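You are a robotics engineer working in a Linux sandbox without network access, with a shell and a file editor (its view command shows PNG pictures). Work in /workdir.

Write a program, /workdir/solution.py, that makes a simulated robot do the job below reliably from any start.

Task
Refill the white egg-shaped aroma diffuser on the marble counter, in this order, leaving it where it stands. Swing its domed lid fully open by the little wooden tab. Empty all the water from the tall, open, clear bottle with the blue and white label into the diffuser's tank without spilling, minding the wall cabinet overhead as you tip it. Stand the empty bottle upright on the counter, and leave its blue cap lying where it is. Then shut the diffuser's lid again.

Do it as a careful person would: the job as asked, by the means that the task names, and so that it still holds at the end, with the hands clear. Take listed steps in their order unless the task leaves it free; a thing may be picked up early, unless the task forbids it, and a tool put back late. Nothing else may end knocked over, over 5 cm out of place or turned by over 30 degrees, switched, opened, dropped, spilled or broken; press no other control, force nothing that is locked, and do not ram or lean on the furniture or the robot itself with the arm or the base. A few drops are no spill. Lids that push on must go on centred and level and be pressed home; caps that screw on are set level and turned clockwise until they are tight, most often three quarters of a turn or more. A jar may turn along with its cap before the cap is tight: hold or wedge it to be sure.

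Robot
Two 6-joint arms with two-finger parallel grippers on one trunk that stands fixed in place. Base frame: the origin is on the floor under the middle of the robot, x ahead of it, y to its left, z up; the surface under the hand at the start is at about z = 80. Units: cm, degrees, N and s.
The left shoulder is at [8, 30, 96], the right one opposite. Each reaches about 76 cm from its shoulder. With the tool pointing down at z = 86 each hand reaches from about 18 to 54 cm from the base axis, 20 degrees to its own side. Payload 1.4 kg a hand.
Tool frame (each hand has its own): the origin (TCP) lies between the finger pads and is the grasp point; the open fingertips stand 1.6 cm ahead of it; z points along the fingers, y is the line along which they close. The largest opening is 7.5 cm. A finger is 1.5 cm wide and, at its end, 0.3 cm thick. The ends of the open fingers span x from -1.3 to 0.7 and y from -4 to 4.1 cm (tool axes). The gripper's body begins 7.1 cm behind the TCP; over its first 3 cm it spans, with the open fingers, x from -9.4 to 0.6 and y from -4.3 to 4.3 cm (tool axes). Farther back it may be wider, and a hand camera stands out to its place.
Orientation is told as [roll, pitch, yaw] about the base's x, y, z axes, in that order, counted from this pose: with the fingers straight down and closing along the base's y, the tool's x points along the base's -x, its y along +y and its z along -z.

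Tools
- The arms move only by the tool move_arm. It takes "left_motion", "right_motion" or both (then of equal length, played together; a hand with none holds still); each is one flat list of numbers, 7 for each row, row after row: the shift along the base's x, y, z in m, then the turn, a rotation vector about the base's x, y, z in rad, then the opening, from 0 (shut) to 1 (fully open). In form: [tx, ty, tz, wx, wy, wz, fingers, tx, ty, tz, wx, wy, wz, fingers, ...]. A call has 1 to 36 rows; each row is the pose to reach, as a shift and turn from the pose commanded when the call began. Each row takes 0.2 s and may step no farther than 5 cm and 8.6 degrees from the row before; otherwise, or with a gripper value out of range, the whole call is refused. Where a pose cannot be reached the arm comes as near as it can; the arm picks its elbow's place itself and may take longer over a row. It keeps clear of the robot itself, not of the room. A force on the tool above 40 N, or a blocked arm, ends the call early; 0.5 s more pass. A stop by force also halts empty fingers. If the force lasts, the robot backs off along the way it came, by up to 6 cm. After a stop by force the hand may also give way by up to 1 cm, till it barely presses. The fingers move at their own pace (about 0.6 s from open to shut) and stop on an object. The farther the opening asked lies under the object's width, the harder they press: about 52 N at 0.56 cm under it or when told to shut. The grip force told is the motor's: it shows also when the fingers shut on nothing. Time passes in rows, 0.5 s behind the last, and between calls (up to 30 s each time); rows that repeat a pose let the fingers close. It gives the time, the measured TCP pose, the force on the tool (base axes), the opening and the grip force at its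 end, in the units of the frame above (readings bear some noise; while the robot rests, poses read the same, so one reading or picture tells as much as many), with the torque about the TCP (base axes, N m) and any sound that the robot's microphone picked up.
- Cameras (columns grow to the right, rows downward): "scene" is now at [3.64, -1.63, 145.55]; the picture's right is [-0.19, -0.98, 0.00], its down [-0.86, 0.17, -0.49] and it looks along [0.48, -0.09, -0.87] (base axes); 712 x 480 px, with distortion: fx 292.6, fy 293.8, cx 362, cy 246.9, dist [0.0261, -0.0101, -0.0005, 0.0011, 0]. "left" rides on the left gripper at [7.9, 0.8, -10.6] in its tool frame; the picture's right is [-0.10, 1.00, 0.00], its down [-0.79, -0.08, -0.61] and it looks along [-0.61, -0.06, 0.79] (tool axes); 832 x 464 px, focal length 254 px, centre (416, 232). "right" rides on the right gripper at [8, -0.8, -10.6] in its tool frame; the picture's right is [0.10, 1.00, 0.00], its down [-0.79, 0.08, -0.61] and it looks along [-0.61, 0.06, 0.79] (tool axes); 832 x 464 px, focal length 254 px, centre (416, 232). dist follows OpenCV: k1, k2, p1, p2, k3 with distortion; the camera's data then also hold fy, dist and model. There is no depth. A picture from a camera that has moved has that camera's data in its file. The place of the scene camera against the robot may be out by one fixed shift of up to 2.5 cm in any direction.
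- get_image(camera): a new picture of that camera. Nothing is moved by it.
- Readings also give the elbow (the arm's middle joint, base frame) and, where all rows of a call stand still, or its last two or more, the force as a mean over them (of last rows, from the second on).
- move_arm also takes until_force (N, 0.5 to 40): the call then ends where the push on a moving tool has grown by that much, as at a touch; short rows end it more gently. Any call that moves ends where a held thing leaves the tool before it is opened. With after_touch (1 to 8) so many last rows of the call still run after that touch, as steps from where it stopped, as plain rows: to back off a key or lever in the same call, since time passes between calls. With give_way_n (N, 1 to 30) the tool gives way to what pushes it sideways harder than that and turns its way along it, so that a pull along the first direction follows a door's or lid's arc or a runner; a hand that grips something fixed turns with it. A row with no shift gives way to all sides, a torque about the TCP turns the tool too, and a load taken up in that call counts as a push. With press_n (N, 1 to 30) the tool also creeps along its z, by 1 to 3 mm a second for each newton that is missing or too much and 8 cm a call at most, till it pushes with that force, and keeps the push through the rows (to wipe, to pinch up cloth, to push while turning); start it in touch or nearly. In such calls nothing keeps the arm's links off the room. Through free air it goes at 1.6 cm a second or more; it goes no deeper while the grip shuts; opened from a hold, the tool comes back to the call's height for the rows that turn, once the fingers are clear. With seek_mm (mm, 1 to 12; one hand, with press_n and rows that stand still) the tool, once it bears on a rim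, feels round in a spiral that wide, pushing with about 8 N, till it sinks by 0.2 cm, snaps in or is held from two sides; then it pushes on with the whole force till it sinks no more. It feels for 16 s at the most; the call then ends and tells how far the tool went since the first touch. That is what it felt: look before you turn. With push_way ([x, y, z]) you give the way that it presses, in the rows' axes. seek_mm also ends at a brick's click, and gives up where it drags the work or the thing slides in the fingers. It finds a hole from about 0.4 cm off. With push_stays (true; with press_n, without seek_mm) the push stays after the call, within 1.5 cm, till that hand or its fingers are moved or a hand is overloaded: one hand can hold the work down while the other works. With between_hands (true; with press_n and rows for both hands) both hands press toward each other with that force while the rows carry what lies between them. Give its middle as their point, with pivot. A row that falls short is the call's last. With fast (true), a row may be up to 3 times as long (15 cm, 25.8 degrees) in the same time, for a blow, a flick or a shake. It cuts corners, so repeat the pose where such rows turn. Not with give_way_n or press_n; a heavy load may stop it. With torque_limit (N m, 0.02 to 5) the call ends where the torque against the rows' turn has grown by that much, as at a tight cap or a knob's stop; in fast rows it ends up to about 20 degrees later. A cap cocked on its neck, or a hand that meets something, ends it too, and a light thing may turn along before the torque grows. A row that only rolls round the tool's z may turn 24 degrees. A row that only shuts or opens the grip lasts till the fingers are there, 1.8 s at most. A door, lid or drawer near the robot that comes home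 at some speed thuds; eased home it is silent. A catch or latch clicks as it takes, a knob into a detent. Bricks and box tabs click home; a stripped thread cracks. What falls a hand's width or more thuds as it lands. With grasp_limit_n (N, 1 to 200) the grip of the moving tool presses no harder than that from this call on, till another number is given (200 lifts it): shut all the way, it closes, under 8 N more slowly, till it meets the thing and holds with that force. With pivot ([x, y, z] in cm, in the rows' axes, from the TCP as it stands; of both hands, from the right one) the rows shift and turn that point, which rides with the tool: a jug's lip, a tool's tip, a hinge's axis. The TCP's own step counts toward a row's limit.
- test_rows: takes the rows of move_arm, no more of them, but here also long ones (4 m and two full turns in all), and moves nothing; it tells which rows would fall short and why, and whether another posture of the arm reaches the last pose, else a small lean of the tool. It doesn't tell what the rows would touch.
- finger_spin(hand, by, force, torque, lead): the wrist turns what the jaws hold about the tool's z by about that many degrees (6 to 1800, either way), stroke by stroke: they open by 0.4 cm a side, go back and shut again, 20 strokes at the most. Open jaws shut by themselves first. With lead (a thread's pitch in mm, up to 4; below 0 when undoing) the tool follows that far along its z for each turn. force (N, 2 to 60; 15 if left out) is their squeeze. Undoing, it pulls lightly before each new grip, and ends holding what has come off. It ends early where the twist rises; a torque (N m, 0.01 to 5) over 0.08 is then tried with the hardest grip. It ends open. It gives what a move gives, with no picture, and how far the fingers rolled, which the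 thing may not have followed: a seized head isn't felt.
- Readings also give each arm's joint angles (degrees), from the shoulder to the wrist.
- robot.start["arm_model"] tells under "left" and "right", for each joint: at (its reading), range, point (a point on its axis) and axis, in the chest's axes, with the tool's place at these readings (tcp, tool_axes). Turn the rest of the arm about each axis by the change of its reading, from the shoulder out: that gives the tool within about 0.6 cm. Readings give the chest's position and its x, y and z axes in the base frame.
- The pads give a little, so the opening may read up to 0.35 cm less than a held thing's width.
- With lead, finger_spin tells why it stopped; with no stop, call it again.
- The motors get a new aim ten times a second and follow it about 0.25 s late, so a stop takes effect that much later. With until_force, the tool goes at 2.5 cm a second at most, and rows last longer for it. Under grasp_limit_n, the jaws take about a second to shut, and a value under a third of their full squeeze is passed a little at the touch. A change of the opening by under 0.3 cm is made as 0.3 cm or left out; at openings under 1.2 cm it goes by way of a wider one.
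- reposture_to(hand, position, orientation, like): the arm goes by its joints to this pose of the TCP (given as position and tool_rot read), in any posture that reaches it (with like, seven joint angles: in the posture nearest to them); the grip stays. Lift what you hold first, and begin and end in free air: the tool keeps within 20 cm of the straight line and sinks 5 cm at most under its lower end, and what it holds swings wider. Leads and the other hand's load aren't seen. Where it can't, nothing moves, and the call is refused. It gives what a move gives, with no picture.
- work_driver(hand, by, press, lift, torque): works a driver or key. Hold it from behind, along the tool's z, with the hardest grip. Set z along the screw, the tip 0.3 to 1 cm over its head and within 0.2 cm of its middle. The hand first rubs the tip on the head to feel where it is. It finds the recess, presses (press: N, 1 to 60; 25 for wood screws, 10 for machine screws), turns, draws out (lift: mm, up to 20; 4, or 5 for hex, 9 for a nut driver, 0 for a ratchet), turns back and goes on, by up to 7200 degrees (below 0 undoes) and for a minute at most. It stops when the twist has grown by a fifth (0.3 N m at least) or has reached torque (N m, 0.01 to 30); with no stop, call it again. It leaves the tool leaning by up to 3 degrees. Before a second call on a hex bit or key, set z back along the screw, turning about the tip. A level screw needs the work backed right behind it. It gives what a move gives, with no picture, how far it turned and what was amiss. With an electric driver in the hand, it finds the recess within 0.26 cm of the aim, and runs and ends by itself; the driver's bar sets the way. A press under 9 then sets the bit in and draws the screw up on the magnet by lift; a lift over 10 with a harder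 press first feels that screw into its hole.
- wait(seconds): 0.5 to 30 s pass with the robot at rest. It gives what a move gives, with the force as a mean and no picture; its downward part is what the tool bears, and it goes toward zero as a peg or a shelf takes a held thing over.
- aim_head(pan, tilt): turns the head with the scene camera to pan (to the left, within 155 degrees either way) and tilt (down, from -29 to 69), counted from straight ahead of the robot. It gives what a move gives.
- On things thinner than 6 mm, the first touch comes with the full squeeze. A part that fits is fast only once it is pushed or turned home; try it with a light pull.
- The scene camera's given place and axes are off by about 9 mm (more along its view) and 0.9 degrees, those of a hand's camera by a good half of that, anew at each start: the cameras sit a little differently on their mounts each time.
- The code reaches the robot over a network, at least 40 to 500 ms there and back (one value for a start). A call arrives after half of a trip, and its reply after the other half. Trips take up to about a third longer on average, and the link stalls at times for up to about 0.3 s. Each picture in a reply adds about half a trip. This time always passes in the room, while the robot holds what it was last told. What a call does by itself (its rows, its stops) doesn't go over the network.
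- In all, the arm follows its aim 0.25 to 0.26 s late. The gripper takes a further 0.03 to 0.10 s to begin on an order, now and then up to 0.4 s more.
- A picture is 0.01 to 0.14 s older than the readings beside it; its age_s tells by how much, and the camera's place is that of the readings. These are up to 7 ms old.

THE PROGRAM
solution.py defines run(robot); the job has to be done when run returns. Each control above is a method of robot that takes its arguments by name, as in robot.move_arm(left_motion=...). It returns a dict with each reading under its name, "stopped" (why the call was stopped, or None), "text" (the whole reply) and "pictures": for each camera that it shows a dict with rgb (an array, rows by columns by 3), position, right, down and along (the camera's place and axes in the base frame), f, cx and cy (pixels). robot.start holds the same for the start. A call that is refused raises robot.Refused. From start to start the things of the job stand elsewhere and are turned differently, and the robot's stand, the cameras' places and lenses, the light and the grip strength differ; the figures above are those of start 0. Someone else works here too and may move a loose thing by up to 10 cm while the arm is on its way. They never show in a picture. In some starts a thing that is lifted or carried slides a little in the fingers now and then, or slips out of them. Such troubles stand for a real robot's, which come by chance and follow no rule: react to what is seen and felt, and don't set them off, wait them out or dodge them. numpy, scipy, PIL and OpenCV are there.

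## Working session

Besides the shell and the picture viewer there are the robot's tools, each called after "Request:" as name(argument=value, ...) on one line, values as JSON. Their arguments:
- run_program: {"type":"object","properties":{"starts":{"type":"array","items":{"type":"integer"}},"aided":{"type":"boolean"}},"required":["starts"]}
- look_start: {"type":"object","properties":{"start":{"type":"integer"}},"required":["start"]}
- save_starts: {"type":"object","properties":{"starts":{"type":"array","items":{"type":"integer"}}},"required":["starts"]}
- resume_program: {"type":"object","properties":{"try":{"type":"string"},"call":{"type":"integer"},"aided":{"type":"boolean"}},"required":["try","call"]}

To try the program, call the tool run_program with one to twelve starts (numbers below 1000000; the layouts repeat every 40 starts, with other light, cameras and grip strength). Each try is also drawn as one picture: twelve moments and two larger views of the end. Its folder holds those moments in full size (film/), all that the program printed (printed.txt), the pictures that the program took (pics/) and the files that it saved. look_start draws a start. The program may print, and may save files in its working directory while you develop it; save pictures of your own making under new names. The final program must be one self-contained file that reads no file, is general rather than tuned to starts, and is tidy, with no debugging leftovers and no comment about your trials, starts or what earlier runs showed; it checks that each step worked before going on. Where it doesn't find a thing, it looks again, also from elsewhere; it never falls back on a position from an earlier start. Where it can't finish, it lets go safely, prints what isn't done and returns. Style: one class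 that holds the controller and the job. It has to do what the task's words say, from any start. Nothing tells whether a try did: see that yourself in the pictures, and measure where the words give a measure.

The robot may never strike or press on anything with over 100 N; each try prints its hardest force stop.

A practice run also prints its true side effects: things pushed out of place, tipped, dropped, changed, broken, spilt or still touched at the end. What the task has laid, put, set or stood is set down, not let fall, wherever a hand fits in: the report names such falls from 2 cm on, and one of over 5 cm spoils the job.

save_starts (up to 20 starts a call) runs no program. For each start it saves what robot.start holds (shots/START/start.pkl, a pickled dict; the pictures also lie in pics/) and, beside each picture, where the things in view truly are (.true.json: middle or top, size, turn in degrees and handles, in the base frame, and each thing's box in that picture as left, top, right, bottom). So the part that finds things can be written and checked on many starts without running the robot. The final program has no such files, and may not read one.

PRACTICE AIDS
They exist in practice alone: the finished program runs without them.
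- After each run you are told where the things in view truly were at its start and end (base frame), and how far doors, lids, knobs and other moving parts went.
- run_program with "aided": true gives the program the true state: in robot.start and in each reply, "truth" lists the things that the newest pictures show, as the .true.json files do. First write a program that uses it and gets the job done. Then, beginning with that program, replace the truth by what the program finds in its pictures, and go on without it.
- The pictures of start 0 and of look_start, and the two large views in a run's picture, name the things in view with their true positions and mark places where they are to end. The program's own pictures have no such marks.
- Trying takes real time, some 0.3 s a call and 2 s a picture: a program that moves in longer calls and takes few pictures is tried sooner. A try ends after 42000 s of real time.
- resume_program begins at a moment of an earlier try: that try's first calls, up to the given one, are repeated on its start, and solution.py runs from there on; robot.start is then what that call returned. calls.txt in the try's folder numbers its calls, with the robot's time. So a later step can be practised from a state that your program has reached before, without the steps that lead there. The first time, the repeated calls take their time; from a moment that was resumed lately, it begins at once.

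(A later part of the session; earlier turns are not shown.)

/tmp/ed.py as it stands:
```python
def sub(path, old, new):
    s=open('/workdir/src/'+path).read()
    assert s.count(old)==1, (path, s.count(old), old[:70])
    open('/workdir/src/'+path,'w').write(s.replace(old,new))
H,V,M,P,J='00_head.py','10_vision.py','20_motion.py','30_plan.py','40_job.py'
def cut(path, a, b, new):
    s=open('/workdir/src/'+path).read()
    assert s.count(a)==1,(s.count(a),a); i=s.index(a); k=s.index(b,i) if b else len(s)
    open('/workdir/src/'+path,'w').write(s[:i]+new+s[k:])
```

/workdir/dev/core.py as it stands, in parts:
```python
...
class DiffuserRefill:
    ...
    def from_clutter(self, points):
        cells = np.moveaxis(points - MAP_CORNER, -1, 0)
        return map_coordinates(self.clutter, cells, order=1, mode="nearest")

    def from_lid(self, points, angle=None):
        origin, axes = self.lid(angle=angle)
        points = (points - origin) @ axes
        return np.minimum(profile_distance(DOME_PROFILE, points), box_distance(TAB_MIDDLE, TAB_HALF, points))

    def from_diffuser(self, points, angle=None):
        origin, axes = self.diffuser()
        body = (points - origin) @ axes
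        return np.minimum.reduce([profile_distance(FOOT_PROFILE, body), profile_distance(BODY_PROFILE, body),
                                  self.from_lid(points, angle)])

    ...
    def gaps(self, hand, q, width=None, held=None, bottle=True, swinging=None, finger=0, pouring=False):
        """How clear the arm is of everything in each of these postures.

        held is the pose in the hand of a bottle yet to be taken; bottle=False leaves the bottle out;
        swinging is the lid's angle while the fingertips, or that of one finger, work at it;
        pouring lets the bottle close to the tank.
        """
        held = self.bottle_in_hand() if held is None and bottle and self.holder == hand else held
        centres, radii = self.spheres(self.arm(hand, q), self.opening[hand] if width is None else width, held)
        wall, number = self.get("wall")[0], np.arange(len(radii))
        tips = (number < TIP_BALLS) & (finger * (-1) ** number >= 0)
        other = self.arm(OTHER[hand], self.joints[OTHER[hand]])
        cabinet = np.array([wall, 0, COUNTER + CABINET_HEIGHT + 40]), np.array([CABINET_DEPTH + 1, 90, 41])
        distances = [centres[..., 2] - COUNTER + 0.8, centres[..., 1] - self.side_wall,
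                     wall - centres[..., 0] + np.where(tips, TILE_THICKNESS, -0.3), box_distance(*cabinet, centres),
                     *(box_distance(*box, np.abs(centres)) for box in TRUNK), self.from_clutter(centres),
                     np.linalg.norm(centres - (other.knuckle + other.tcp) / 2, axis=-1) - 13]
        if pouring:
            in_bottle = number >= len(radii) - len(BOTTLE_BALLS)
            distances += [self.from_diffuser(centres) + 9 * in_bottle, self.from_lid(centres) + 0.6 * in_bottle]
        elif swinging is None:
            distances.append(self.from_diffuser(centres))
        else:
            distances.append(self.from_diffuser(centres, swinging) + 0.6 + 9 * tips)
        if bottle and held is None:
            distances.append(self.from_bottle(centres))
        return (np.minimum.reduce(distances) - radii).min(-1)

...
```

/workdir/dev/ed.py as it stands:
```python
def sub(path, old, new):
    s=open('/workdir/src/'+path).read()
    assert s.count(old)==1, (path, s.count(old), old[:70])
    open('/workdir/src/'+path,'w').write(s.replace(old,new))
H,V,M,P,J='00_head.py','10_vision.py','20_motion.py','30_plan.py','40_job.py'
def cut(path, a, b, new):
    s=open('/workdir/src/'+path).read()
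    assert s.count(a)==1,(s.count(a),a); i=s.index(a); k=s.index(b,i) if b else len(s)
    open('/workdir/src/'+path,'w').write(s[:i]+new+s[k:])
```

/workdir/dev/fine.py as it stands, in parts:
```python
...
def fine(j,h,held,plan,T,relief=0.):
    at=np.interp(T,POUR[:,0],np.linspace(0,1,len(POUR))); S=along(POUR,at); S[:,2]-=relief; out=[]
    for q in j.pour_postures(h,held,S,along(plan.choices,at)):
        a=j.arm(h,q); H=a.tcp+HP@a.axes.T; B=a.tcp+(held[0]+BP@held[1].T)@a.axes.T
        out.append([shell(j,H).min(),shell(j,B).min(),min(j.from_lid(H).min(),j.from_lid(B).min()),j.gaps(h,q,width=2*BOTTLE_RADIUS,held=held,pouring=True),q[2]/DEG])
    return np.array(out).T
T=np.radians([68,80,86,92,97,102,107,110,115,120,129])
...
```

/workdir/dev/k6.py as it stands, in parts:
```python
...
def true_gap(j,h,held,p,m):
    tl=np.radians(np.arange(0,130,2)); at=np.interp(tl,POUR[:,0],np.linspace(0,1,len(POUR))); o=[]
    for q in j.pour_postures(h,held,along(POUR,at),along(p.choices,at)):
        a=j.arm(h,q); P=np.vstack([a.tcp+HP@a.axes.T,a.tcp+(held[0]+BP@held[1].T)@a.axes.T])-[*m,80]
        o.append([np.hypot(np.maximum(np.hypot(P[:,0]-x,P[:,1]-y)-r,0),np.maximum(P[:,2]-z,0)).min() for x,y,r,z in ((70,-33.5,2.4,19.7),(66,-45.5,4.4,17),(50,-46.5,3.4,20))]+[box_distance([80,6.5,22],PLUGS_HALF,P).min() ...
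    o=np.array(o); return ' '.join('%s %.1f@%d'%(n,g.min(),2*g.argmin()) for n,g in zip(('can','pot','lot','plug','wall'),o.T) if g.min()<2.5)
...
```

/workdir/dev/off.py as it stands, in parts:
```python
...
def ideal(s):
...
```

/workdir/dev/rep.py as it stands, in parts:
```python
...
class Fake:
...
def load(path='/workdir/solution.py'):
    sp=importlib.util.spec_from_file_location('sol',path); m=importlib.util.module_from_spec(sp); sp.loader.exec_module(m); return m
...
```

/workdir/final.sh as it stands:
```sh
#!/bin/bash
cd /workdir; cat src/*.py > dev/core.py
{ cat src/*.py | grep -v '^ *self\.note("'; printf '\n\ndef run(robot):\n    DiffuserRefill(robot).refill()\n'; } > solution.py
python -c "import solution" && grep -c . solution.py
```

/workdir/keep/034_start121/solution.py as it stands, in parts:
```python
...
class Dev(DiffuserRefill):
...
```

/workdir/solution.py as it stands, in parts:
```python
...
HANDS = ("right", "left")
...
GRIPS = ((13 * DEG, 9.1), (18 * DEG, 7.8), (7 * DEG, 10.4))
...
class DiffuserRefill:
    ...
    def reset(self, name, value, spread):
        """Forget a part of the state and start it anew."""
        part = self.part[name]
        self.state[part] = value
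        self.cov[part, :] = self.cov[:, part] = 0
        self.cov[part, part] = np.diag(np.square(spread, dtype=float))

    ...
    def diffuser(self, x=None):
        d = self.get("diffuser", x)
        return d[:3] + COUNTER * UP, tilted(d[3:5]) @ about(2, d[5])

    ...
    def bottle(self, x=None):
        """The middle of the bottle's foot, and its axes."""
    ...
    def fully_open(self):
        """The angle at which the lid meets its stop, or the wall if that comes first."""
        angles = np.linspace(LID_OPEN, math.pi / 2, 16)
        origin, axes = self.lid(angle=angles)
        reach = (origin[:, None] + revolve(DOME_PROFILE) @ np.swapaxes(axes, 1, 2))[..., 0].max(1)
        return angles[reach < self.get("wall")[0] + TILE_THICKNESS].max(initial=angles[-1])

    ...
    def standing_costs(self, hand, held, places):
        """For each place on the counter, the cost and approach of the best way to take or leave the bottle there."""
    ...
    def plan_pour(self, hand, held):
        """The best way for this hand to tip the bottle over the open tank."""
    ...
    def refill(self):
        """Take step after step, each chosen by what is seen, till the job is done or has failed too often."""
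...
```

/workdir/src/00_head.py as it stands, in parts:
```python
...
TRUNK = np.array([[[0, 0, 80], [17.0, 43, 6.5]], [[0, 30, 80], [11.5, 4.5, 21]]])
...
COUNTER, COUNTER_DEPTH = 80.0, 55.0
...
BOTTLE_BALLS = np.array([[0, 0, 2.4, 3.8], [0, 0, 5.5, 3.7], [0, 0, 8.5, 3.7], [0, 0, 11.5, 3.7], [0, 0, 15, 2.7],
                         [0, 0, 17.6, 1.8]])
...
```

```bash
cd /workdir/dev && export OMP_NUM_THREADS=1 && ls ../keep; ls ../runs | tr '\n' ' '; cat ev.py | head -30
```

```text
021_start22
021_start26
021_start33
021_start9
023_start1
023_start11
023_start12
023_start13
023_start15
023_start18
023_start19
023_start24
023_start25
023_start27
023_start33
023_start38
029_start104
029_start105
029_start108
029_start113
029_start81
029_start82
029_start85
029_start87
029_start90
029_start91
029_start94
029_start96
030_start81
031_start81
032_start87
033_start120
033_start121
033_start122
033_start123
033_start124
033_start125
033_start126
033_start127
033_start128
033_start129
033_start130
033_start131
034_start121
034_start126
034_start131
035_start131
037_start131
003_start0 004_start2 004_start26 004_start30 005_start22 006_start30 007_start30 008_start110 008_start30 008_start70 009_start47 009_start7 010_start30 011_start22 011_start30 012_start22 012_start30 012_start33 013_start26 014_start9 015_start8 016_start8 017_start8 018_start8 019_start8 020_start20 021_start22 021_start26 021_start33 021_start9 022_start33 023_start1 023_start11 023_start12 023_start13 023_start15 023_start18 023_start19 023_start24 023_start25 023_start27 023_start33 023_start38 024_start15 025_start15 026_start15 027_start15 028_start41 028_start45 028_start51 028_start52 028_start53 028_start54 028_start58 028_start59 028_start67 028_start68 028_start72 028_start73 029_start104 029_start105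 029_start108 029_start113 029_start81 029_start82 029_start85 029_start87 029_start90 029_start91 029_start94 029_start96 030_start81 031_start81 032_start87 033_start120 033_start121 033_start122 033_start123 033_start124 033_start125 033_start126 033_start127 033_start128 033_start129 033_start130 033_start131 034_start121 034_start126 034_start131 035_start131 036_start131 037_start131 "record the looks from the bottle's plan to the pour"
import sys; sys.path.insert(0,'/workdir/dev')
from rep import *
import copy
for run in sys.argv[1:]:
    m=load(f'/workdir/runs/{run}/solution.py'); rb=Fake(run,1e9); j=m.Dev(rb); j.log=[]; K=dict(E=[])
    def hook(tag,*a):
        if tag=='plan' and hasattr(a[0],'held'): K.update(E=[],heading=a[0].approach[0],held=a[0].held,vars=copy.deepcopy({k:v for k,v in vars(j).items() if k not in('robot','log','hook','clutter')}))
        if tag=='track': K['E'].append((a[0].camera,a[0].picture,a[1],copy.deepcopy(j.joints),dict(j.width),j.holder,copy.deepcopy(rb.T)))
        if tag=='pour' and a[1]>110 or tag=='track' and j.holder and j.bottle()[1][2,2]<-.4: raise End
    j.hook=hook
    try: j.refill()
    except End: pass
    pickle.dump(K,open(f'/tmp/ev_{run}.pkl','wb')); print(run,len(K['E']),flush=True)
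```

```bash
cd /workdir/dev && export OMP_NUM_THREADS=1 && cat rep.py; cat g6.py; ls ../keep/*/surveys.pkl; ls ../runs/028_start52 ../keep/023_start12
```

```text
"replay a run's log through the solution.py that made it (or the present one)"
import sys,pickle,importlib.util,numpy as np,cv2
sys.path.insert(0,'/workdir'); from mont import mont; from lg import log
np.set_printoptions(precision=2,suppress=True,linewidth=170)
class End(Exception): pass
class Fake:
    Refused=type('Refused',(Exception,),{})
    def __init__(s,run,upto=1e9): s.L=log(run); s.start=s.L[0][2]; s.i=0; s.upto=upto; s.T={}; s.take(s.start); s.hook=None
    def take(s,rep):
        for t in rep.get('truth',[]): s.T[t['name']]=t
    def save(s): pass
    def __getattr__(s,n):
        def g(**kw):
            if s.hook: s.hook(s.i,n,kw)
            s.i+=1
            if s.i>=min(len(s.L),s.upto+1): raise End
            m,k,r=s.L[s.i]
            if m!=n: print('DIVERGED at',s.i,m,n); raise End
            s.take(r); return r
        return g
def load(path='/workdir/solution.py'):
    sp=importlib.util.spec_from_file_location('sol',path); m=importlib.util.module_from_spec(sp); sp.loader.exec_module(m); return m
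def overlay(j,v,r,sc=1):
    im=cv2.resize(np.ascontiguousarray(v.picture['rgb'][...,::-1]),None,fx=sc,fy=sc,interpolation=cv2.INTER_CUBIC)
    for u,g in zip(j.drawn(v,r.model,r.state),r.good): cv2.circle(im,tuple(((u+.5)*sc-.5).round().astype(int).tolist()),1,(0,255,0) if g else (0,0,255),-1)
    return im
"collect the surveys of old runs: state before, the three pictures, truth"
from rep import *
import io,contextlib,copy
for run in sys.argv[1:]:
    m=load(f'/workdir/runs/{run}/solution.py'); rb=Fake(run); j=m.Dev(rb); j.log=[]; S=[]
    def hook(i,n,kw):
        if i>5 and rb.L[i][0]=='aim_head':
            T=dict(rb.T); [T.update({t['name']:t for t in rb.L[i+k][2].get('truth',[])}) for k in (1,2,3)]
            S.append((i,copy.deepcopy({k:v for k,v in vars(j).items() if k not in('robot','log','clutter')}),T))
    rb.hook=hook
    try:
        with contextlib.redirect_stdout(io.StringIO()): j.refill()
    except End: pass
    pickle.dump(S,open(f'/workdir/keep/{run}/surveys.pkl','wb')); print(run,len(S),rb.i,len(rb.L),flush=True)
../keep/023_start1/surveys.pkl
../keep/023_start11/surveys.pkl
../keep/023_start12/surveys.pkl
../keep/023_start13/surveys.pkl
../keep/023_start15/surveys.pkl
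../keep/023_start18/surveys.pkl
../keep/023_start19/surveys.pkl
../keep/023_start24/surveys.pkl
../keep/023_start25/surveys.pkl
../keep/023_start27/surveys.pkl
../keep/023_start33/surveys.pkl
../keep/023_start38/surveys.pkl
../keep/023_start12:
000_left.json
000_left.png
000_right.json
000_right.png
000_scene.json
000_scene.png
002_scene.json
002_scene.png
012_scene.json
012_scene.png
013_right.json
013_right.png
014_left.json
014_left.png
017_scene.json
017_scene.png
018_scene.json
018_scene.png
020_right.json
020_right.png
023_right.json
023_right.png
028_right.json
028_right.png
030_right.json
030_right.png
034_right.json
034_right.png
037_scene.json
037_scene.png
038_right.json
038_right.png
039_left.json
039_left.png
041_scene.json
041_scene.png
042_right.json
042_right.png
043_left.json
043_left.png
048_scene.json
048_scene.png
049_right.json
049_right.png
050_left.json
050_left.png
053_scene.json
053_scene.png
054_scene.json
054_scene.png
056_right.json
056_right.png
059_right.json
059_right.png
061_right.json
061_right.png
064_right.json
064_right.png
066_scene.json
066_scene.png
067_right.json
067_right.png
068_left.json
068_left.png
070_scene.json
070_scene.png
071_right.json
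071_right.png
072_left.json
072_left.png
074_scene.json
074_scene.png
075_right.json
075_right.png
076_left.json
076_left.png
081_scene.json
081_scene.png
082_right.json
082_right.png
083_left.json
083_left.png
086_scene.json
086_scene.png
087_scene.json
087_scene.png
089_right.json
089_right.png
094_right.json
094_right.png
096_right.json
096_right.png
098_right.json
098_right.png
101_scene.json
101_scene.png
102_right.json
102_right.png
103_left.json
103_left.png
105_scene.json
105_scene.png
106_right.json
106_right.png
107_left.json
107_left.png
109_scene.json
109_scene.png
110_right.json
110_right.png
111_left.json
111_left.png
113_scene.json
113_scene.png
114_right.json
114_right.png
115_left.json
115_left.png
117_scene.json
117_scene.png
118_right.json
118_right.png
119_left.json
119_left.png
121_scene.json
121_scene.png
122_right.json
122_right.png
123_left.json
123_left.png
125_scene.json
125_scene.png
126_right.json
126_right.png
127_left.json
127_left.png
132_scene.json
132_scene.png
133_right.json
133_right.png
134_left.json
134_left.png
138_scene.json
138_scene.png
139_scene.json
139_scene.png
141_right.json
141_right.png
143_right.json
143_right.png
147_right.json
147_right.png
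150_scene.json
150_scene.png
151_right.json
151_right.png
152_left.json
152_left.png
154_scene.json
154_scene.png
155_right.json
155_right.png
156_left.json
156_left.png
158_scene.json
158_scene.png
159_right.json
159_right.png
160_left.json
160_left.png
166_scene.json
166_scene.png
167_right.json
167_right.png
168_left.json
168_left.png
170_scene.json
170_scene.png
171_scene.json
171_scene.png
172_right.json
172_right.png
174_right.json
174_right.png
176_right.json
176_right.png
182_right.json
182_right.png
187_right.json
187_right.png
189_right.json
189_right.png
192_scene.json
192_scene.png
193_right.json
193_right.png
194_left.json
194_left.png
196_scene.json
196_scene.png
197_right.json
197_right.png
198_left.json
198_left.png
200_scene.json
200_scene.png
201_right.json
201_right.png
202_left.json
202_left.png
207_scene.json
207_scene.png
208_right.json
208_right.png
209_left.json
209_left.png
211_scene.json
211_scene.png
212_scene.json
212_scene.png
213_right.json
213_right.png
215_right.json
215_right.png
218_right.json
218_right.png
220_right.json
220_right.png
221_scene.json
221_scene.png
222_scene.json
222_scene.png
226_scene.json
226_scene.png
227_right.json
227_right.png
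228_left.json
228_left.png
230_scene.json
230_scene.png
231_scene.json
231_scene.png
233_right.json
233_right.png
237_right.json
237_right.png
239_right.json
239_right.png
241_scene.json
241_scene.png
242_right.json
242_right.png
243_left.json
243_left.png
245_scene.json
245_scene.png
246_right.json
246_right.png
247_left.json
247_left.png
249_scene.json
249_scene.png
250_right.json
250_right.png
251_left.json
251_left.png
253_scene.json
253_scene.png
254_right.json
254_right.png
255_left.json
255_left.png
257_scene.json
257_scene.png
258_right.json
258_right.png
259_left.json
259_left.png
261_scene.json
261_scene.png
262_right.json
262_right.png
263_left.json
263_left.png
265_scene.json
265_scene.png
266_right.json
266_right.png
267_left.json
267_left.png
272_scene.json
272_scene.png
273_right.json
273_right.png
274_left.json
274_left.png
276_scene.json
276_scene.png
277_scene.json
277_scene.png
279_right.json
279_right.png
280_scene.json
280_scene.png
281_scene.json
281_scene.png
286_scene.json
286_scene.png
287_right.json
287_right.png
288_left.json
288_left.png
292_scene.json
292_scene.png
293_right.json
293_right.png
294_left.json
294_left.png
298_scene.json
298_scene.png
299_right.json
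299_right.png
300_left.json
300_left.png
302_scene.json
302_scene.png
303_right.json
303_right.png
304_scene.json
304_scene.png
308_scene.json
308_scene.png
309_right.json
309_right.png
310_left.json
310_left.png
surveys.pkl

../runs/028_start52:
calls.txt
film.png
log.pkl
notes.txt
printed.txt
solution.py
```

```bash
cd /workdir/dev && export OMP_NUM_THREADS=1 && cat > k7.py <<'E'
"capture the state with the real clutter map at the last survey before the bottle is taken"
from rep import *
import copy,io,contextlib
for run in sys.argv[1:]:
    m=load(f'/workdir/runs/{run}/solution.py'); rb=Fake(run); j=m.Dev(rb); j.log=[]; K={}
    def hook(tag,*a):
        if tag=='survey': K.update(T=copy.deepcopy(rb.T),vars=copy.deepcopy({k:v for k,v in vars(j).items() if k not in('robot','log','hook')}))
        if tag=='plan' and (hasattr(a[0],'held') or run[:3]=='023'): raise End
    j.hook=hook
    try:
        with contextlib.redirect_stdout(io.StringIO()): j.refill()
    except End: pass
    pickle.dump(K,open(f'/tmp/k7_{run}.pkl','wb')); print(run,len(K),flush=True)
E
(python k7.py 029_start104 029_start85 029_start96 029_start105 029_start87 & python k7.py 023_start12 023_start24 029_start81 029_start91 029_start113 029_start108 023_start19 023_start27; wait)
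cat > k8.py <<'E'
from k6 import *
import glob
for f in sorted(glob.glob('/tmp/k7_*.pkl'))[int(sys.argv[1])::2]:
    K=pickle.load(open(f,'rb')); s=int(f.split('start')[1][:-4])%40; ji,T=ideal(s); m=np.array(T['distilled water bottle cap']['centre'][:2])-[33,-20]
    j,_=job(s); vars(j).update(K['vars']); j.reset('lid',j.fully_open(),[1]); best=(1e9,); j.stops={h:[] for h in HANDS}
    m=m+j.diffuser()[0][:2]-K['T']['aroma diffuser']['centre'][:2]
    for h in HANDS:
        for g,held in enumerate(map(j.held_by,GRIPS)):
            c=j.standing_costs(h,held,j.bottle()[0][None,:2])[0][0]
            if c+1<best[0]:
                p=j.plan_pour(h,held); best=min(best,(c+p.cost,h,g,held,p))
    c,h,g,held,p=best; F=fine(j,h,held,p,np.radians([68,80,86,92,97,102,107,110,115,120,129]))
    print(f[8:-4],'%2d %s g%d %.1f'%(s,h[0],g,p.cost),true_gap(j,h,held,p,m),'| to',np.degrees(p.choices[5:10,:2].sum(1)).round(),'side',np.degrees(p.choices[8,1]).round(),'extra',p.choices[7:10,2].round(1),p.choices[7:10,3].round(1),F.min(1)[:3].round(1),flush=True)
E
(python k8.py 0 & python k8.py 1; wait) | sort
```

```text
023_start12 2
023_start24 2
029_start81 2
029_start104 2
029_start91 2
029_start85 2
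029_start96 2
029_start113 2
029_start105 2
029_start108 2
023_start19 2
023_start27 2
029_start87 2
023_start12 12 r g0 1.8 lot 1.3@84 | to [54. 58. 62. 66. 69.] side 30.0 extra [0.  0.2 0.5] [0. 0. 0.] [3.5 0.6 0.7]
023_start19 19 l g1 2.1 plug 1.2@102 | to [-122. -128. -130. -130. -128.] side -40.0 extra [0.  0.  0.2] [ 0.   0.  -0.1] [1.8 0.6 0.2]
023_start24 24 r g1 2.0 can 0.0@78 wall 2.2@108 | to [ 72.  82.  98. 108. 110.] side 48.0 extra [0.  0.  0.2] [0. 0. 0.] [1.  0.6 0.8]
023_start27 27 r g1 2.6  | to [-103. -100.  -97.  -94.  -92.] side -25.0 extra [0.  0.1 0.2] [0.7 0.7 0.9] [2.7 0.8 0.2]
029_start104 24 r g1 2.3 can 1.1@58 wall 2.1@102 | to [ 97. 102. 107. 109. 110.] side 37.0 extra [0.1 0.1 0.5] [0.  0.  0.1] [2.  0.7 0.7]
029_start105 25 r g1 2.9 can 1.3@110 | to [60. 62. 68. 70. 70.] side 50.0 extra [0.  0.2 1. ] [-0.1  0.   0. ] [0.9 0.6 0.2]
029_start108 28 r g1 3.8  | to [-63. -68. -70. -70. -68.] side -50.0 extra [0.3 0.3 1.1] [0. 0. 0.] [1.  1.  0.5]
029_start113 33 r g0 7.2  | to [-80. -80. -80. -80. -78.] side -40.0 extra [1.4 1.4 2.4] [0.8 0.8 1. ] [ 3.3  2.2 -0.2]
029_start81  1 r g0 3.3  | to [-42. -48. -52. -60. -67.] side -50.0 extra [0.3 0.1 0.3] [0. 0. 0.] [ 1.5  1.  -0.4]
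029_start85  5 r g0 2.3 can 0.5@82 | to [74. 81. 89. 96. 99.] side 50.0 extra [0.1 0.1 0.5] [0.2 0.1 0.3] [1.5 0.8 0.6]
029_start87  7 r g0 2.4 can 1.3@108 | to [54. 56. 59. 61. 64.] side 69.0 extra [0.4 0.4 0.5] [0.8 0.9 1.1] [0.8 1.1 1.2]
029_start91 11 r g1 4.5  | to [-63. -70. -79. -82. -75.] side -48.0 extra [0.3 0.3 1.1] [0.2 0.  0. ] [ 1.1  1.  -0.3]
029_start96 16 r g1 2.0 can 0.3@106 | to [60. 61. 63. 67. 69.] side 60.0 extra [0.5 0.3 0.6] [0.3 0.4 0.5] [0.4 1.2 1.3]
```

```bash
cd /workdir/dev && export OMP_NUM_THREADS=1 && python - <<'E'
from ed import *
sub(P,"""        pouring lets the bottle close to the tank.
""","""        pouring lets the bottle close to the tank, and gives its swinging foot a wider berth.
""")
sub(P,"""        distances = [centres[..., 2] - COUNTER + 0.8, centres[..., 1] - self.side_wall,
""","""        clutter = self.from_clutter(centres)
        distances = [centres[..., 2] - COUNTER + 0.8, centres[..., 1] - self.side_wall,
""")
sub(P,"for box in TRUNK), self.from_clutter(centres),","for box in TRUNK), clutter,")
sub(P,"""            in_bottle = number >= len(radii) - len(BOTTLE_BALLS)
            distances += [self.from_diffuser(centres) + 9 * in_bottle, self.from_lid(centres) + 0.6 * in_bottle]
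""","""            foot = len(radii) - len(BOTTLE_BALLS)
            distances += [self.from_diffuser(centres) + 9 * (number >= foot),
                          self.from_lid(centres) + 0.6 * (number >= foot), clutter - 1.3 * (number == foot)]
""")
E
../final.sh; (python k8.py 0 & python k8.py 1; wait) | sort; (python k6.py 5 7 10 12 16 & python k6.py 19 24 25 29 36 39; wait) | sort -n
```

```text
1409
023_start12 12 r g0 1.9 lot 1.5@102 | to [51. 54. 58. 62. 66.] side 29.0 extra [0.  0.2 0.5] [0. 0. 0.] [3.5 0.6 0.6]
023_start19 19 l g1 2.1 plug 1.2@102 | to [-122. -128. -130. -130. -128.] side -40.0 extra [0.  0.  0.2] [ 0.   0.  -0.1] [1.8 0.6 0.2]
023_start24 24 r g1 3.0 can 0.7@104 | to [ 70.  70.  80.  80. 100.] side 50.0 extra [0. 0. 0.] [0.8 0.  0. ] [ 0.2  0.7 -0.5]
023_start27 27 r g1 2.6  | to [-103. -100.  -97.  -94.  -92.] side -25.0 extra [0.  0.1 0.2] [0.7 0.7 0.9] [2.7 0.8 0.2]
029_start104 24 r g1 2.6 can 1.1@62 wall 1.8@102 | to [ 97. 102. 108. 110. 110.] side 38.0 extra [0.  0.  0.2] [-0.1  0.   0. ] [1.7 0.6 0.5]
029_start105 25 r g1 2.9 can 1.3@110 | to [60. 62. 68. 70. 70.] side 50.0 extra [0.  0.2 1. ] [-0.1  0.   0. ] [0.9 0.6 0.2]
029_start108 28 r g1 3.9  | to [-63. -68. -70. -70. -68.] side -50.0 extra [0.3 0.3 1.1] [0. 0. 0.] [1.  1.  0.5]
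029_start113 33 r g0 7.3  | to [-80. -80. -80. -80. -78.] side -40.0 extra [1.4 1.4 2.4] [0.8 0.8 1. ] [ 3.3  2.2 -0.2]
029_start81  1 r g0 3.5  | to [-40. -47. -52. -60. -67.] side -50.0 extra [0.3 0.1 0.3] [0. 0. 0.] [ 1.5  1.  -0.4]
029_start85  5 r g0 2.8 can 0.9@102 | to [68. 72. 78. 83. 90.] side 60.0 extra [0.1 0.1 0.5] [-0.2  0.   0.3] [0.5 0.8 0.2]
029_start87  7 r g0 2.5 can 0.6@118 | to [-10. -19. -26. -29. -30.] side -63.0 extra [0.  0.1 0.4] [-0.1 -0.2 -0.3] [0.3 0.7 0.2]
029_start91 11 r g1 4.6  | to [-70. -73. -76. -76. -73.] side -46.0 extra [0.6 0.6 1.2] [0.  0.  0.1] [ 1.7  1.3 -0.3]
029_start96 16 r g1 2.6 can 2.4@108 | to [54. 56. 58. 60. 62.] side 65.0 extra [0.6 0.5 0.8] [0.5 0.5 0.5] [0.4 1.3 0.8]
 5 r g0 2.0 can 2.3@108 | to [67. 69. 71. 74. 78.] side 59.0 extra [0.  0.2 0.5] [0.8 0.6 0.2]
 7 r g0 2.8 can 1.4@110 | to [-11. -19. -26. -29. -31.] side -63.0 extra [0.  0.1 0.5] [0.6 0.6 0.3]
10 r g0 2.6 can 2.2@88 | to [62. 70. 78. 82. 88.] side 60.0 extra [0.  0.  0.2] [0.4 0.7 1.2]
12 r g0 5.1 pot 2.3@110 lot 0.8@84 | to [50. 50. 70. 80. 90.] side 20.0 extra [0. 0. 0.] [ 4.   0.7 -0.7]
16 r g0 2.9 can 2.0@106 | to [53. 57. 59. 60. 61.] side 62.0 extra [0.1 0.4 1.2] [0.3 0.7 0.3]
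19 r g1 2.7 can 1.8@102 | to [130. 130. 129. 127. 123.] side 31.0 extra [0.1 0.2 0.5] [1.4 0.8 0. ]
24 r g1 4.1 can 1.0@110 | to [60. 70. 80. 80. 80.] side 40.0 extra [0. 0. 1.] [ 0.8  0.8 -0.5]
25 r g1 2.6 can 1.3@112 | to [61. 63. 67. 69. 71.] side 42.0 extra [0.1 0.4 1.2] [1.8 0.6 0.6]
29 r g0 2.8 can 1.6@108 | to [57. 60. 63. 66. 68.] side 70.0 extra [0.5 0.6 1.1] [0.5 1.  0.7]
36 r g0 0.9  | to [73. 75. 78. 82. 85.] side 50.0 extra [0.  0.1 0.3] [1.5 0.7 1.6]
39 r g0 1.0  | to [76. 80. 84. 88. 91.] side 41.0 extra [0.  0.2 0.4] [2.4 0.7 1.7]
```

```bash
cd /workdir/dev && export OMP_NUM_THREADS=1 && python - <<'E'
from ed import *
sub(P,"clutter - 1.3 * (number == foot)","clutter - 0.7 * (number == foot)")
E
../final.sh; (python k8.py 0 & python k8.py 1; wait) | sort; (python k6.py 5 7 10 12 16 & python k6.py 19 24 25 29 36 39; wait) | sort -n
```

```text
1409
023_start12 12 r g0 1.8 lot 1.4@102 | to [52. 55. 60. 65. 68.] side 27.0 extra [0.  0.2 0.6] [0. 0. 0.] [3.7 0.7 0.7]
023_start19 19 l g1 2.1 plug 1.2@102 | to [-122. -128. -130. -130. -128.] side -40.0 extra [0.  0.  0.2] [ 0.   0.  -0.1] [1.8 0.6 0.2]
023_start24 24 r g1 2.3 can 0.3@82 wall 1.9@102 | to [ 70.  80. 100. 110. 110.] side 50.0 extra [0. 0. 0.] [0. 0. 0.] [0.9 0.6 0.1]
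023_start27 27 r g1 2.6  | to [-103. -100.  -97.  -94.  -92.] side -25.0 extra [0.  0.1 0.2] [0.7 0.7 0.9] [2.7 0.8 0.2]
029_start104 24 r g1 2.4 can 1.1@62 wall 2.0@102 | to [ 95. 102. 107. 109. 110.] side 37.0 extra [0.1 0.1 0.4] [0. 0. 0.] [1.9 0.7 0.7]
029_start105 25 r g1 2.9 can 1.3@110 | to [60. 62. 68. 70. 70.] side 50.0 extra [0.  0.2 1. ] [-0.1  0.   0. ] [0.9 0.6 0.2]
029_start108 28 r g1 3.8  | to [-63. -68. -70. -70. -68.] side -50.0 extra [0.3 0.3 1.1] [0. 0. 0.] [1.  1.  0.5]
029_start113 33 r g0 7.2  | to [-80. -80. -80. -80. -78.] side -40.0 extra [1.4 1.4 2.4] [0.8 0.8 1. ] [ 3.3  2.2 -0.2]
029_start81  1 r g0 3.4  | to [-40. -47. -52. -60. -67.] side -50.0 extra [0.3 0.1 0.3] [0. 0. 0.] [ 1.5  1.  -0.4]
029_start85  5 r g0 2.6 can 0.5@82 | to [ 72.  82.  97. 100. 100.] side 52.0 extra [0.  0.  0.2] [0.1 0.  0.1] [1.  0.7 0.6]
029_start87  7 r g0 2.5 can 0.6@118 | to [-10. -19. -26. -29. -30.] side -63.0 extra [0.  0.1 0.4] [-0.1 -0.2 -0.3] [0.3 0.7 0.2]
029_start91 11 r g1 4.6  | to [-70. -73. -76. -76. -73.] side -46.0 extra [0.4 0.4 1.2] [0. 0. 0.] [ 1.5  1.2 -0.4]
029_start96 16 r g1 2.3 can 0.9@110 | to [54. 57. 60. 63. 67.] side 59.0 extra [0.5 0.4 0.5] [0.3 0.4 0.5] [0.6 1.2 1.1]
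 5 r g0 1.9 can 1.1@102 | to [71. 73. 78. 83. 89.] side 59.0 extra [0.  0.1 0.4] [0.7 0.6 0.7]
 7 r g0 2.8 can 1.4@110 | to [-11. -19. -26. -29. -31.] side -63.0 extra [0.  0.1 0.5] [0.6 0.6 0.3]
10 r g0 2.4 can 2.1@86 | to [70. 72. 80. 88. 90.] side 60.0 extra [0.2 0.  0.2] [0.4 0.9 1.2]
12 r g1 3.2 pot 1.8@104 lot 0.9@72 | to [80. 81. 83. 88. 92.] side 28.0 extra [0.4 0.1 0.4] [ 2.8  1.1 -0. ]
16 r g0 2.7 can 1.7@106 | to [54. 56. 58. 60. 62.] side 63.0 extra [0.5 0.9 1.6] [0.7 0.9 0.3]
19 r g1 2.6 can 1.8@102 | to [130. 130. 129. 127. 123.] side 31.0 extra [0.4 0.2 0.5] [2.1 1.1 0.1]
24 r g1 2.7 can 0.6@104 | to [ 60.  70.  80.  80. 100.] side 50.0 extra [0. 0. 0.] [ 0.2  0.7 -0.3]
25 r g1 2.6 can 1.2@112 | to [61. 63. 67. 69. 71.] side 42.0 extra [0.1 0.5 1.3] [1.9 0.7 0.6]
29 r g0 2.5 can 1.0@106 | to [62. 64. 66. 69. 71.] side 68.0 extra [0.4 0.4 0.7] [0.7 1.1 0.9]
36 r g0 0.9  | to [73. 75. 78. 82. 85.] side 50.0 extra [0.1 0.2 0.5] [1.6 0.7 1.6]
39 r g0 1.0  | to [76. 80. 85. 89. 94.] side 40.0 extra [0.1 0.2 0.4] [2.6 0.7 2.1]
```

```bash
cd /workdir && ./final.sh && python dev/lint.py && cp solution.py solution_038.py && grep -n "open(\|pickle\|note(" solution.py; tail -5 solution.py; df -h /workdir | tail -1
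```

```text
1409
unused names {'_'}
unused defs {'__init__', 'run'}
undefined {'trouble'}
attrs never read set()
self attrs undefined set()
long [] classes 1
1211:    def fully_open(self):
1419:        self.swing_lid(max(self.get("lid")[0] - 18 * DEG, 0), min(self.fully_open() + 3 * DEG, LID_OPEN), 0.5, 0.4)
1565:            return self.take_bottle if angle > self.fully_open() - OPEN_WITHIN else self.open_lid
            print("The diffuser is refilled and shut, and the bottle stands on the counter.")


def run(robot):
    DiffuserRefill(robot).refill()
/dev/vda        252G  9.0G   73G  12% /
```

Request:
run_program(starts=[132,134,136,139,140,144,147,148,153,161,167,171])

```text
start 132: the program ran to its end; ended at 280 s after 188 calls; force stops 0; side effects: none; picture: runs/038_start132/film.png
truly, at the start (base frame, cm): aroma diffuser lid middle [58.0, -23.6, 92.0], turned to -0.0 degrees (shut 0.0, open 105.0); distilled water bottle middle [43.3, -18.8, 89.4], turned 66.0 degrees; aroma diffuser middle [57.9, -23.6, 85.5], turned 67.0 degrees; distilled water bottle cap middle [33.0, -20.0, 80.8], turned 90.0 degrees; body lotion bottle middle [50.0, -46.5, 88.7], turned -100.0 degrees; hair dryer middle [58.5, 41.5, 83.4], turned -99.0 degrees; straightener arm middle [45.2, 6.5, 85.1], turned to 9.0 degrees (shut 0.0, open 9.0); pegs drawer middle [47.0, -31.5, 63.9], slid to 0.0 (shut 0.0, open 39.0); heat mat middle [47.0, 6.5, 80.2], turned -90.0 degrees; hair straightener middle [47.3, 6.5, 82.1], turned -90.0 degrees; face cloths drawer middle [47.0, 18.5, 63.9], slid to 0.0 (shut 0.0, open 39.0); make-up brush middle [66.0, -42.7, 88.4], turned 85.0 degrees; make-up brush middle [64.8, -46.7, 87.4], turned -169.0 degrees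; hair dryer cord middle [68.2, 37.1, 82.2]; straightener key middle [58.0, 6.5, 84.1], slid to -0.0 (shut 0.0, open 0.3); hair spray can middle [70.0, -33.5, 89.8], turned -95.0 degrees
truly, at the end (base frame, cm): aroma diffuser lid middle [57.6, -23.8, 92.0], turned to -0.0 degrees (shut 0.0, open 105.0); distilled water bottle middle [43.4, -12.7, 89.4], turned 10.0 degrees; aroma diffuser middle [57.5, -23.7, 85.5], turned 61.0 degrees; dressing counter top [34.0, 68.5, 80.0], turned -90.0 degrees; distilled water bottle cap middle [33.0, -20.0, 80.8], turned 90.0 degrees; body lotion bottle pump middle [49.2, -46.4, 99.7], slid to -0.0 (shut 0.0, open 1.4); body lotion bottle middle [50.0, -46.5, 88.7], turned -100.0 degrees; straightener arm middle [45.2, 6.5, 85.1], turned to 9.0 degrees (shut 0.0, open 9.0); hair dryer middle [58.5, 41.5, 83.4], turned -99.0 degrees; heat mat middle [47.0, 6.5, 80.2], turned -90.0 degrees; hair straightener middle [47.3, 6.5, 82.1], turned -90.0 degrees; hair towel middle [35.2, 63.3, 80.3], its own corners [[27.3, 73.6, 80.3], [26.7, 53.9, 80.3], [42.5, 53.2, 80.3], [43.2, 72.8, 80.3]], 100% lying open; hair dryer switch middle [60.7, 45.6, 85.1], turned to -0.0 degrees (shut 0.0, open 50.0); make-up brush middle [66.0, -42.7, 88.4], turned 85.0 degrees; make-up brush middle [64.8, -46.7, 87.4], turned -169.0 degrees; hair spray can cap middle [70.0, -33.5, 100.0], turned -95.0 degrees
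truly, parts that move: aroma diffuser lid turns from 0 (shut) to 105 (open) degrees: -0 at the start, -0 to 105 on the way, -0 at the end; straightener arm turns from 0 (shut) to 9 (open) degrees: 9 at the start, 9 to 9 on the way, 9 at the end; pegs drawer slides from 0 (shut) to 390 (open) mm: 0 at the start, 0 to 0 on the way, 0 at the end; face cloths drawer slides from 0 (shut) to 390 (open) mm: 0 at the start, 0 to 0 on the way, 0 at the end; straightener key slides from 0 (shut) to 3 (open) mm: -0 at the start, -0 to -0 on the way, -0 at the end; body lotion bottle pump slides from 0 (shut) to 14 (open) mm: -0 at the start, -0 to -0 on the way, -0 at the end; hair dryer switch turns from 0 (shut) to 50 (open) degrees: -0 at the start, -0 to -0 on the way, -0 at the end
The diffuser is refilled and shut, and the bottle stands on the counter.

start 134: the program ran to its end; ended at 359 s after 254 calls; force stops 0; side effects: none; picture: runs/038_start134/film.png
truly, at the start (base frame, cm): aroma diffuser lid middle [57.1, -14.9, 92.0], turned to -0.0 degrees (shut 0.0, open 105.0); distilled water bottle middle [32.8, -5.0, 89.4], turned -143.0 degrees; aroma diffuser middle [57.2, -14.9, 85.5], turned -96.0 degrees; body lotion bottle middle [45.0, -41.5, 88.7], turned -100.0 degrees; body lotion bottle pump middle [44.2, -41.4, 99.7], slid to -0.0 (shut 0.0, open 1.4); straightener arm middle [40.2, 11.5, 85.1], turned to 9.0 degrees (shut 0.0, open 9.0); hair straightener middle [42.3, 11.5, 82.1], turned -90.0 degrees; heat mat middle [42.0, 11.5, 80.2], turned -90.0 degrees; aroma diffuser key middle [50.8, -14.3, 82.0], slid to -0.0 (shut 0.0, open 0.3); distilled water bottle cap middle [28.0, -15.0, 80.8], turned 90.0 degrees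; hair dryer middle [53.5, 46.5, 83.4], turned -99.0 degrees; make-up brush middle [59.8, -41.7, 87.4], turned -169.0 degrees; straightener key middle [53.0, 11.5, 84.1], slid to -0.0 (shut 0.0, open 0.3); brush pot middle [61.0, -40.5, 84.8], turned 90.0 degrees; pegs drawer middle [42.0, -26.5, 63.9], slid to 0.0 (shut 0.0, open 39.0); hair spray can middle [65.0, -28.5, 89.8], turned -95.0 degrees
truly, at the end (base frame, cm): aroma diffuser lid middle [57.4, -14.8, 92.0], turned to -0.0 degrees (shut 0.0, open 105.0); distilled water bottle middle [53.1, -3.0, 89.4], turned 106.0 degrees; aroma diffuser middle [57.5, -14.8, 85.5], turned -95.0 degrees; body lotion bottle pump middle [44.2, -41.4, 99.7], slid to -0.0 (shut 0.0, open 1.4); distilled water bottle cap middle [28.0, -15.0, 80.8], turned 90.0 degrees; straightener arm middle [40.2, 11.5, 85.1], turned to 9.0 degrees (shut 0.0, open 9.0); body lotion bottle middle [45.0, -41.5, 88.7], turned -100.0 degrees; hair straightener middle [42.3, 11.5, 82.1], turned -90.0 degrees; heat mat middle [42.0, 11.5, 80.2], turned -90.0 degrees; aroma diffuser key middle [51.1, -14.3, 82.0], slid to -0.0 (shut 0.0, open 0.3); straightener key middle [53.0, 11.5, 84.1], slid to -0.0 (shut 0.0, open 0.3); hair spray can cap middle [65.0, -28.5, 100.0], turned -95.0 degrees; make-up brush middle [61.0, -37.7, 88.4], turned 85.0 degrees; hair dryer middle [53.5, 46.5, 83.4], turned -99.0 degrees; make-up brush middle [59.8, -41.7, 87.4], turned -169.0 degrees; hair spray can middle [65.0, -28.5, 89.8], turned -95.0 degrees
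truly, parts that move: aroma diffuser lid turns from 0 (shut) to 105 (open) degrees: -0 at the start, -0 to 105 on the way, -0 at the end; body lotion bottle pump slides from 0 (shut) to 14 (open) mm: -0 at the start, -0 to -0 on the way, -0 at the end; straightener arm turns from 0 (shut) to 9 (open) degrees: 9 at the start, 9 to 9 on the way, 9 at the end; aroma diffuser key slides from 0 (shut) to 3 (open) mm: -0 at the start, -0 to -0 on the way, -0 at the end; straightener key slides from 0 (shut) to 3 (open) mm: -0 at the start, -0 to -0 on the way, -0 at the end; pegs drawer slides from 0 (shut) to 390 (open) mm: 0 at the start, 0 to 0 on the way, 0 at the end; face cloths drawer slides from 0 (shut) to 390 (open) mm: 0 at the start, 0 to 0 on the way, 0 at the end; hair dryer switch turns from 0 (shut) to 50 (open) degrees: -0 at the start, -0 to -0 on the way, -0 at the end
Setback: the bottle slipped out of the fingers.
Setback: the bottle can't be poured as it is held.
The diffuser is refilled and shut, and the bottle stands on the counter.

start 136: the program ran to its end; ended at 308 s after 199 calls; force stops 0; side effects: none; picture: runs/038_start136/film.png
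truly, at the start (base frame, cm): aroma diffuser lid middle [67.3, -13.7, 92.0], turned to -0.0 degrees (shut 0.0, open 105.0); distilled water bottle middle [35.9, -18.7, 89.4], turned -71.0 degrees; aroma diffuser middle [67.3, -13.6, 85.5], turned 10.0 degrees; distilled water bottle cap middle [28.0, -20.0, 80.8], turned 90.0 degrees; body lotion bottle middle [45.0, -46.5, 88.7], turned -100.0 degrees; hair dryer middle [53.5, 41.5, 83.4], turned -99.0 degrees; straightener arm middle [40.2, 6.5, 85.1], turned to 9.0 degrees (shut 0.0, open 9.0); make-up brush middle [61.0, -42.7, 88.4], turned 85.0 degrees; pegs drawer middle [42.0, -31.5, 63.9], slid to 0.0 (shut 0.0, open 39.0); hair straightener middle [42.3, 6.5, 82.1], turned -90.0 degrees; hair dryer cord middle [63.2, 37.1, 82.2]; heat mat middle [42.0, 6.5, 80.2], turned -90.0 degrees; hair spray can middle [65.0, -33.5, 89.8], turned -95.0 degrees; make-up brush middle [59.8, -46.7, 87.4], turned -169.0 degrees; brush pot middle [61.0, -45.5, 84.8], turned 90.0 degrees; straightener key middle [53.0, 6.5, 84.1], slid to -0.0 (shut 0.0, open 0.3)
truly, at the end (base frame, cm): aroma diffuser lid middle [67.6, -13.4, 92.0], turned to -0.0 degrees (shut 0.0, open 105.0); distilled water bottle middle [36.1, -18.9, 89.4], turned -74.0 degrees; aroma diffuser middle [67.6, -13.3, 85.5], turned 10.0 degrees; distilled water bottle cap middle [28.0, -20.0, 80.8], turned 90.0 degrees; body lotion bottle pump middle [44.2, -46.4, 99.7], slid to -0.0 (shut 0.0, open 1.4); straightener arm middle [40.2, 6.5, 85.1], turned to 9.0 degrees (shut 0.0, open 9.0); body lotion bottle middle [45.0, -46.5, 88.7], turned -100.0 degrees; hair straightener middle [42.3, 6.5, 82.1], turned -90.0 degrees; heat mat middle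 [42.0, 6.5, 80.2], turned -90.0 degrees; hair dryer middle [53.5, 41.5, 83.4], turned -99.0 degrees; hair spray can cap middle [65.0, -33.5, 100.0], turned -95.0 degrees; straightener key middle [53.0, 6.5, 84.1], slid to -0.0 (shut 0.0, open 0.3); make-up brush middle [61.0, -42.7, 88.4], turned 85.0 degrees; hair dryer switch middle [55.7, 45.6, 85.1], turned to -0.0 degrees (shut 0.0, open 50.0); make-up brush middle [59.8, -46.7, 87.4], turned -169.0 degrees; hair spray can middle [65.0, -33.5, 89.8], turned -95.0 degrees
truly, parts that move: aroma diffuser lid turns from 0 (shut) to 105 (open) degrees: -0 at the start, -0 to 105 on the way, -0 at the end; straightener arm turns from 0 (shut) to 9 (open) degrees: 9 at the start, 9 to 9 on the way, 9 at the end; pegs drawer slides from 0 (shut) to 390 (open) mm: 0 at the start, 0 to 0 on the way, 0 at the end; straightener key slides from 0 (shut) to 3 (open) mm: -0 at the start, -0 to -0 on the way, -0 at the end; face cloths drawer slides from 0 (shut) to 390 (open) mm: 0 at the start, 0 to 0 on the way, 0 at the end; body lotion bottle pump slides from 0 (shut) to 14 (open) mm: -0 at the start, -0 to -0 on the way, -0 at the end; hair dryer switch turns from 0 (shut) to 50 (open) degrees: -0 at the start, -0 to -0 on the way, -0 at the end; aroma diffuser key slides from 0 (shut) to 3 (open) mm: -0 at the start, -0 to -0 on the way, -0 at the end
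Setback: row 6 steps farther than a row can; nothing moved.
The diffuser is refilled and shut, and the bottle stands on the counter.

start 139: the program ran to its end; ended at 253 s after 179 calls; force stops 0; side effects: none; picture: runs/038_start139/film.png
truly, at the start (base frame, cm): aroma diffuser lid middle [55.7, -7.3, 92.0], turned to -0.0 degrees (shut 0.0, open 105.0); distilled water bottle middle [40.7, -8.5, 89.4], turned 12.0 degrees; aroma diffuser middle [55.6, -7.3, 85.5], turned 102.0 degrees; body lotion bottle middle [45.0, -41.5, 88.7], turned -100.0 degrees; body lotion bottle pump middle [44.2, -41.4, 99.7], slid to -0.0 (shut 0.0, open 1.4); straightener arm middle [40.2, 11.5, 85.1], turned to 9.0 degrees (shut 0.0, open 9.0); hair straightener middle [42.3, 11.5, 82.1], turned -90.0 degrees; distilled water bottle cap middle [28.0, -15.0, 80.8], turned 90.0 degrees; heat mat middle [42.0, 11.5, 80.2], turned -90.0 degrees; hair dryer middle [53.5, 46.5, 83.4], turned -99.0 degrees; make-up brush middle [59.8, -41.7, 87.4], turned -169.0 degrees; straightener key middle [53.0, 11.5, 84.1], slid to -0.0 (shut 0.0, open 0.3); brush pot middle [61.0, -40.5, 84.8], turned 90.0 degrees; pegs drawer middle [42.0, -26.5, 63.9], slid to 0.0 (shut 0.0, open 39.0); hair spray can middle [65.0, -28.5, 89.8], turned -95.0 degrees; face cloths drawer middle [42.0, 23.5, 63.9], slid to 0.0 (shut 0.0, open 39.0)
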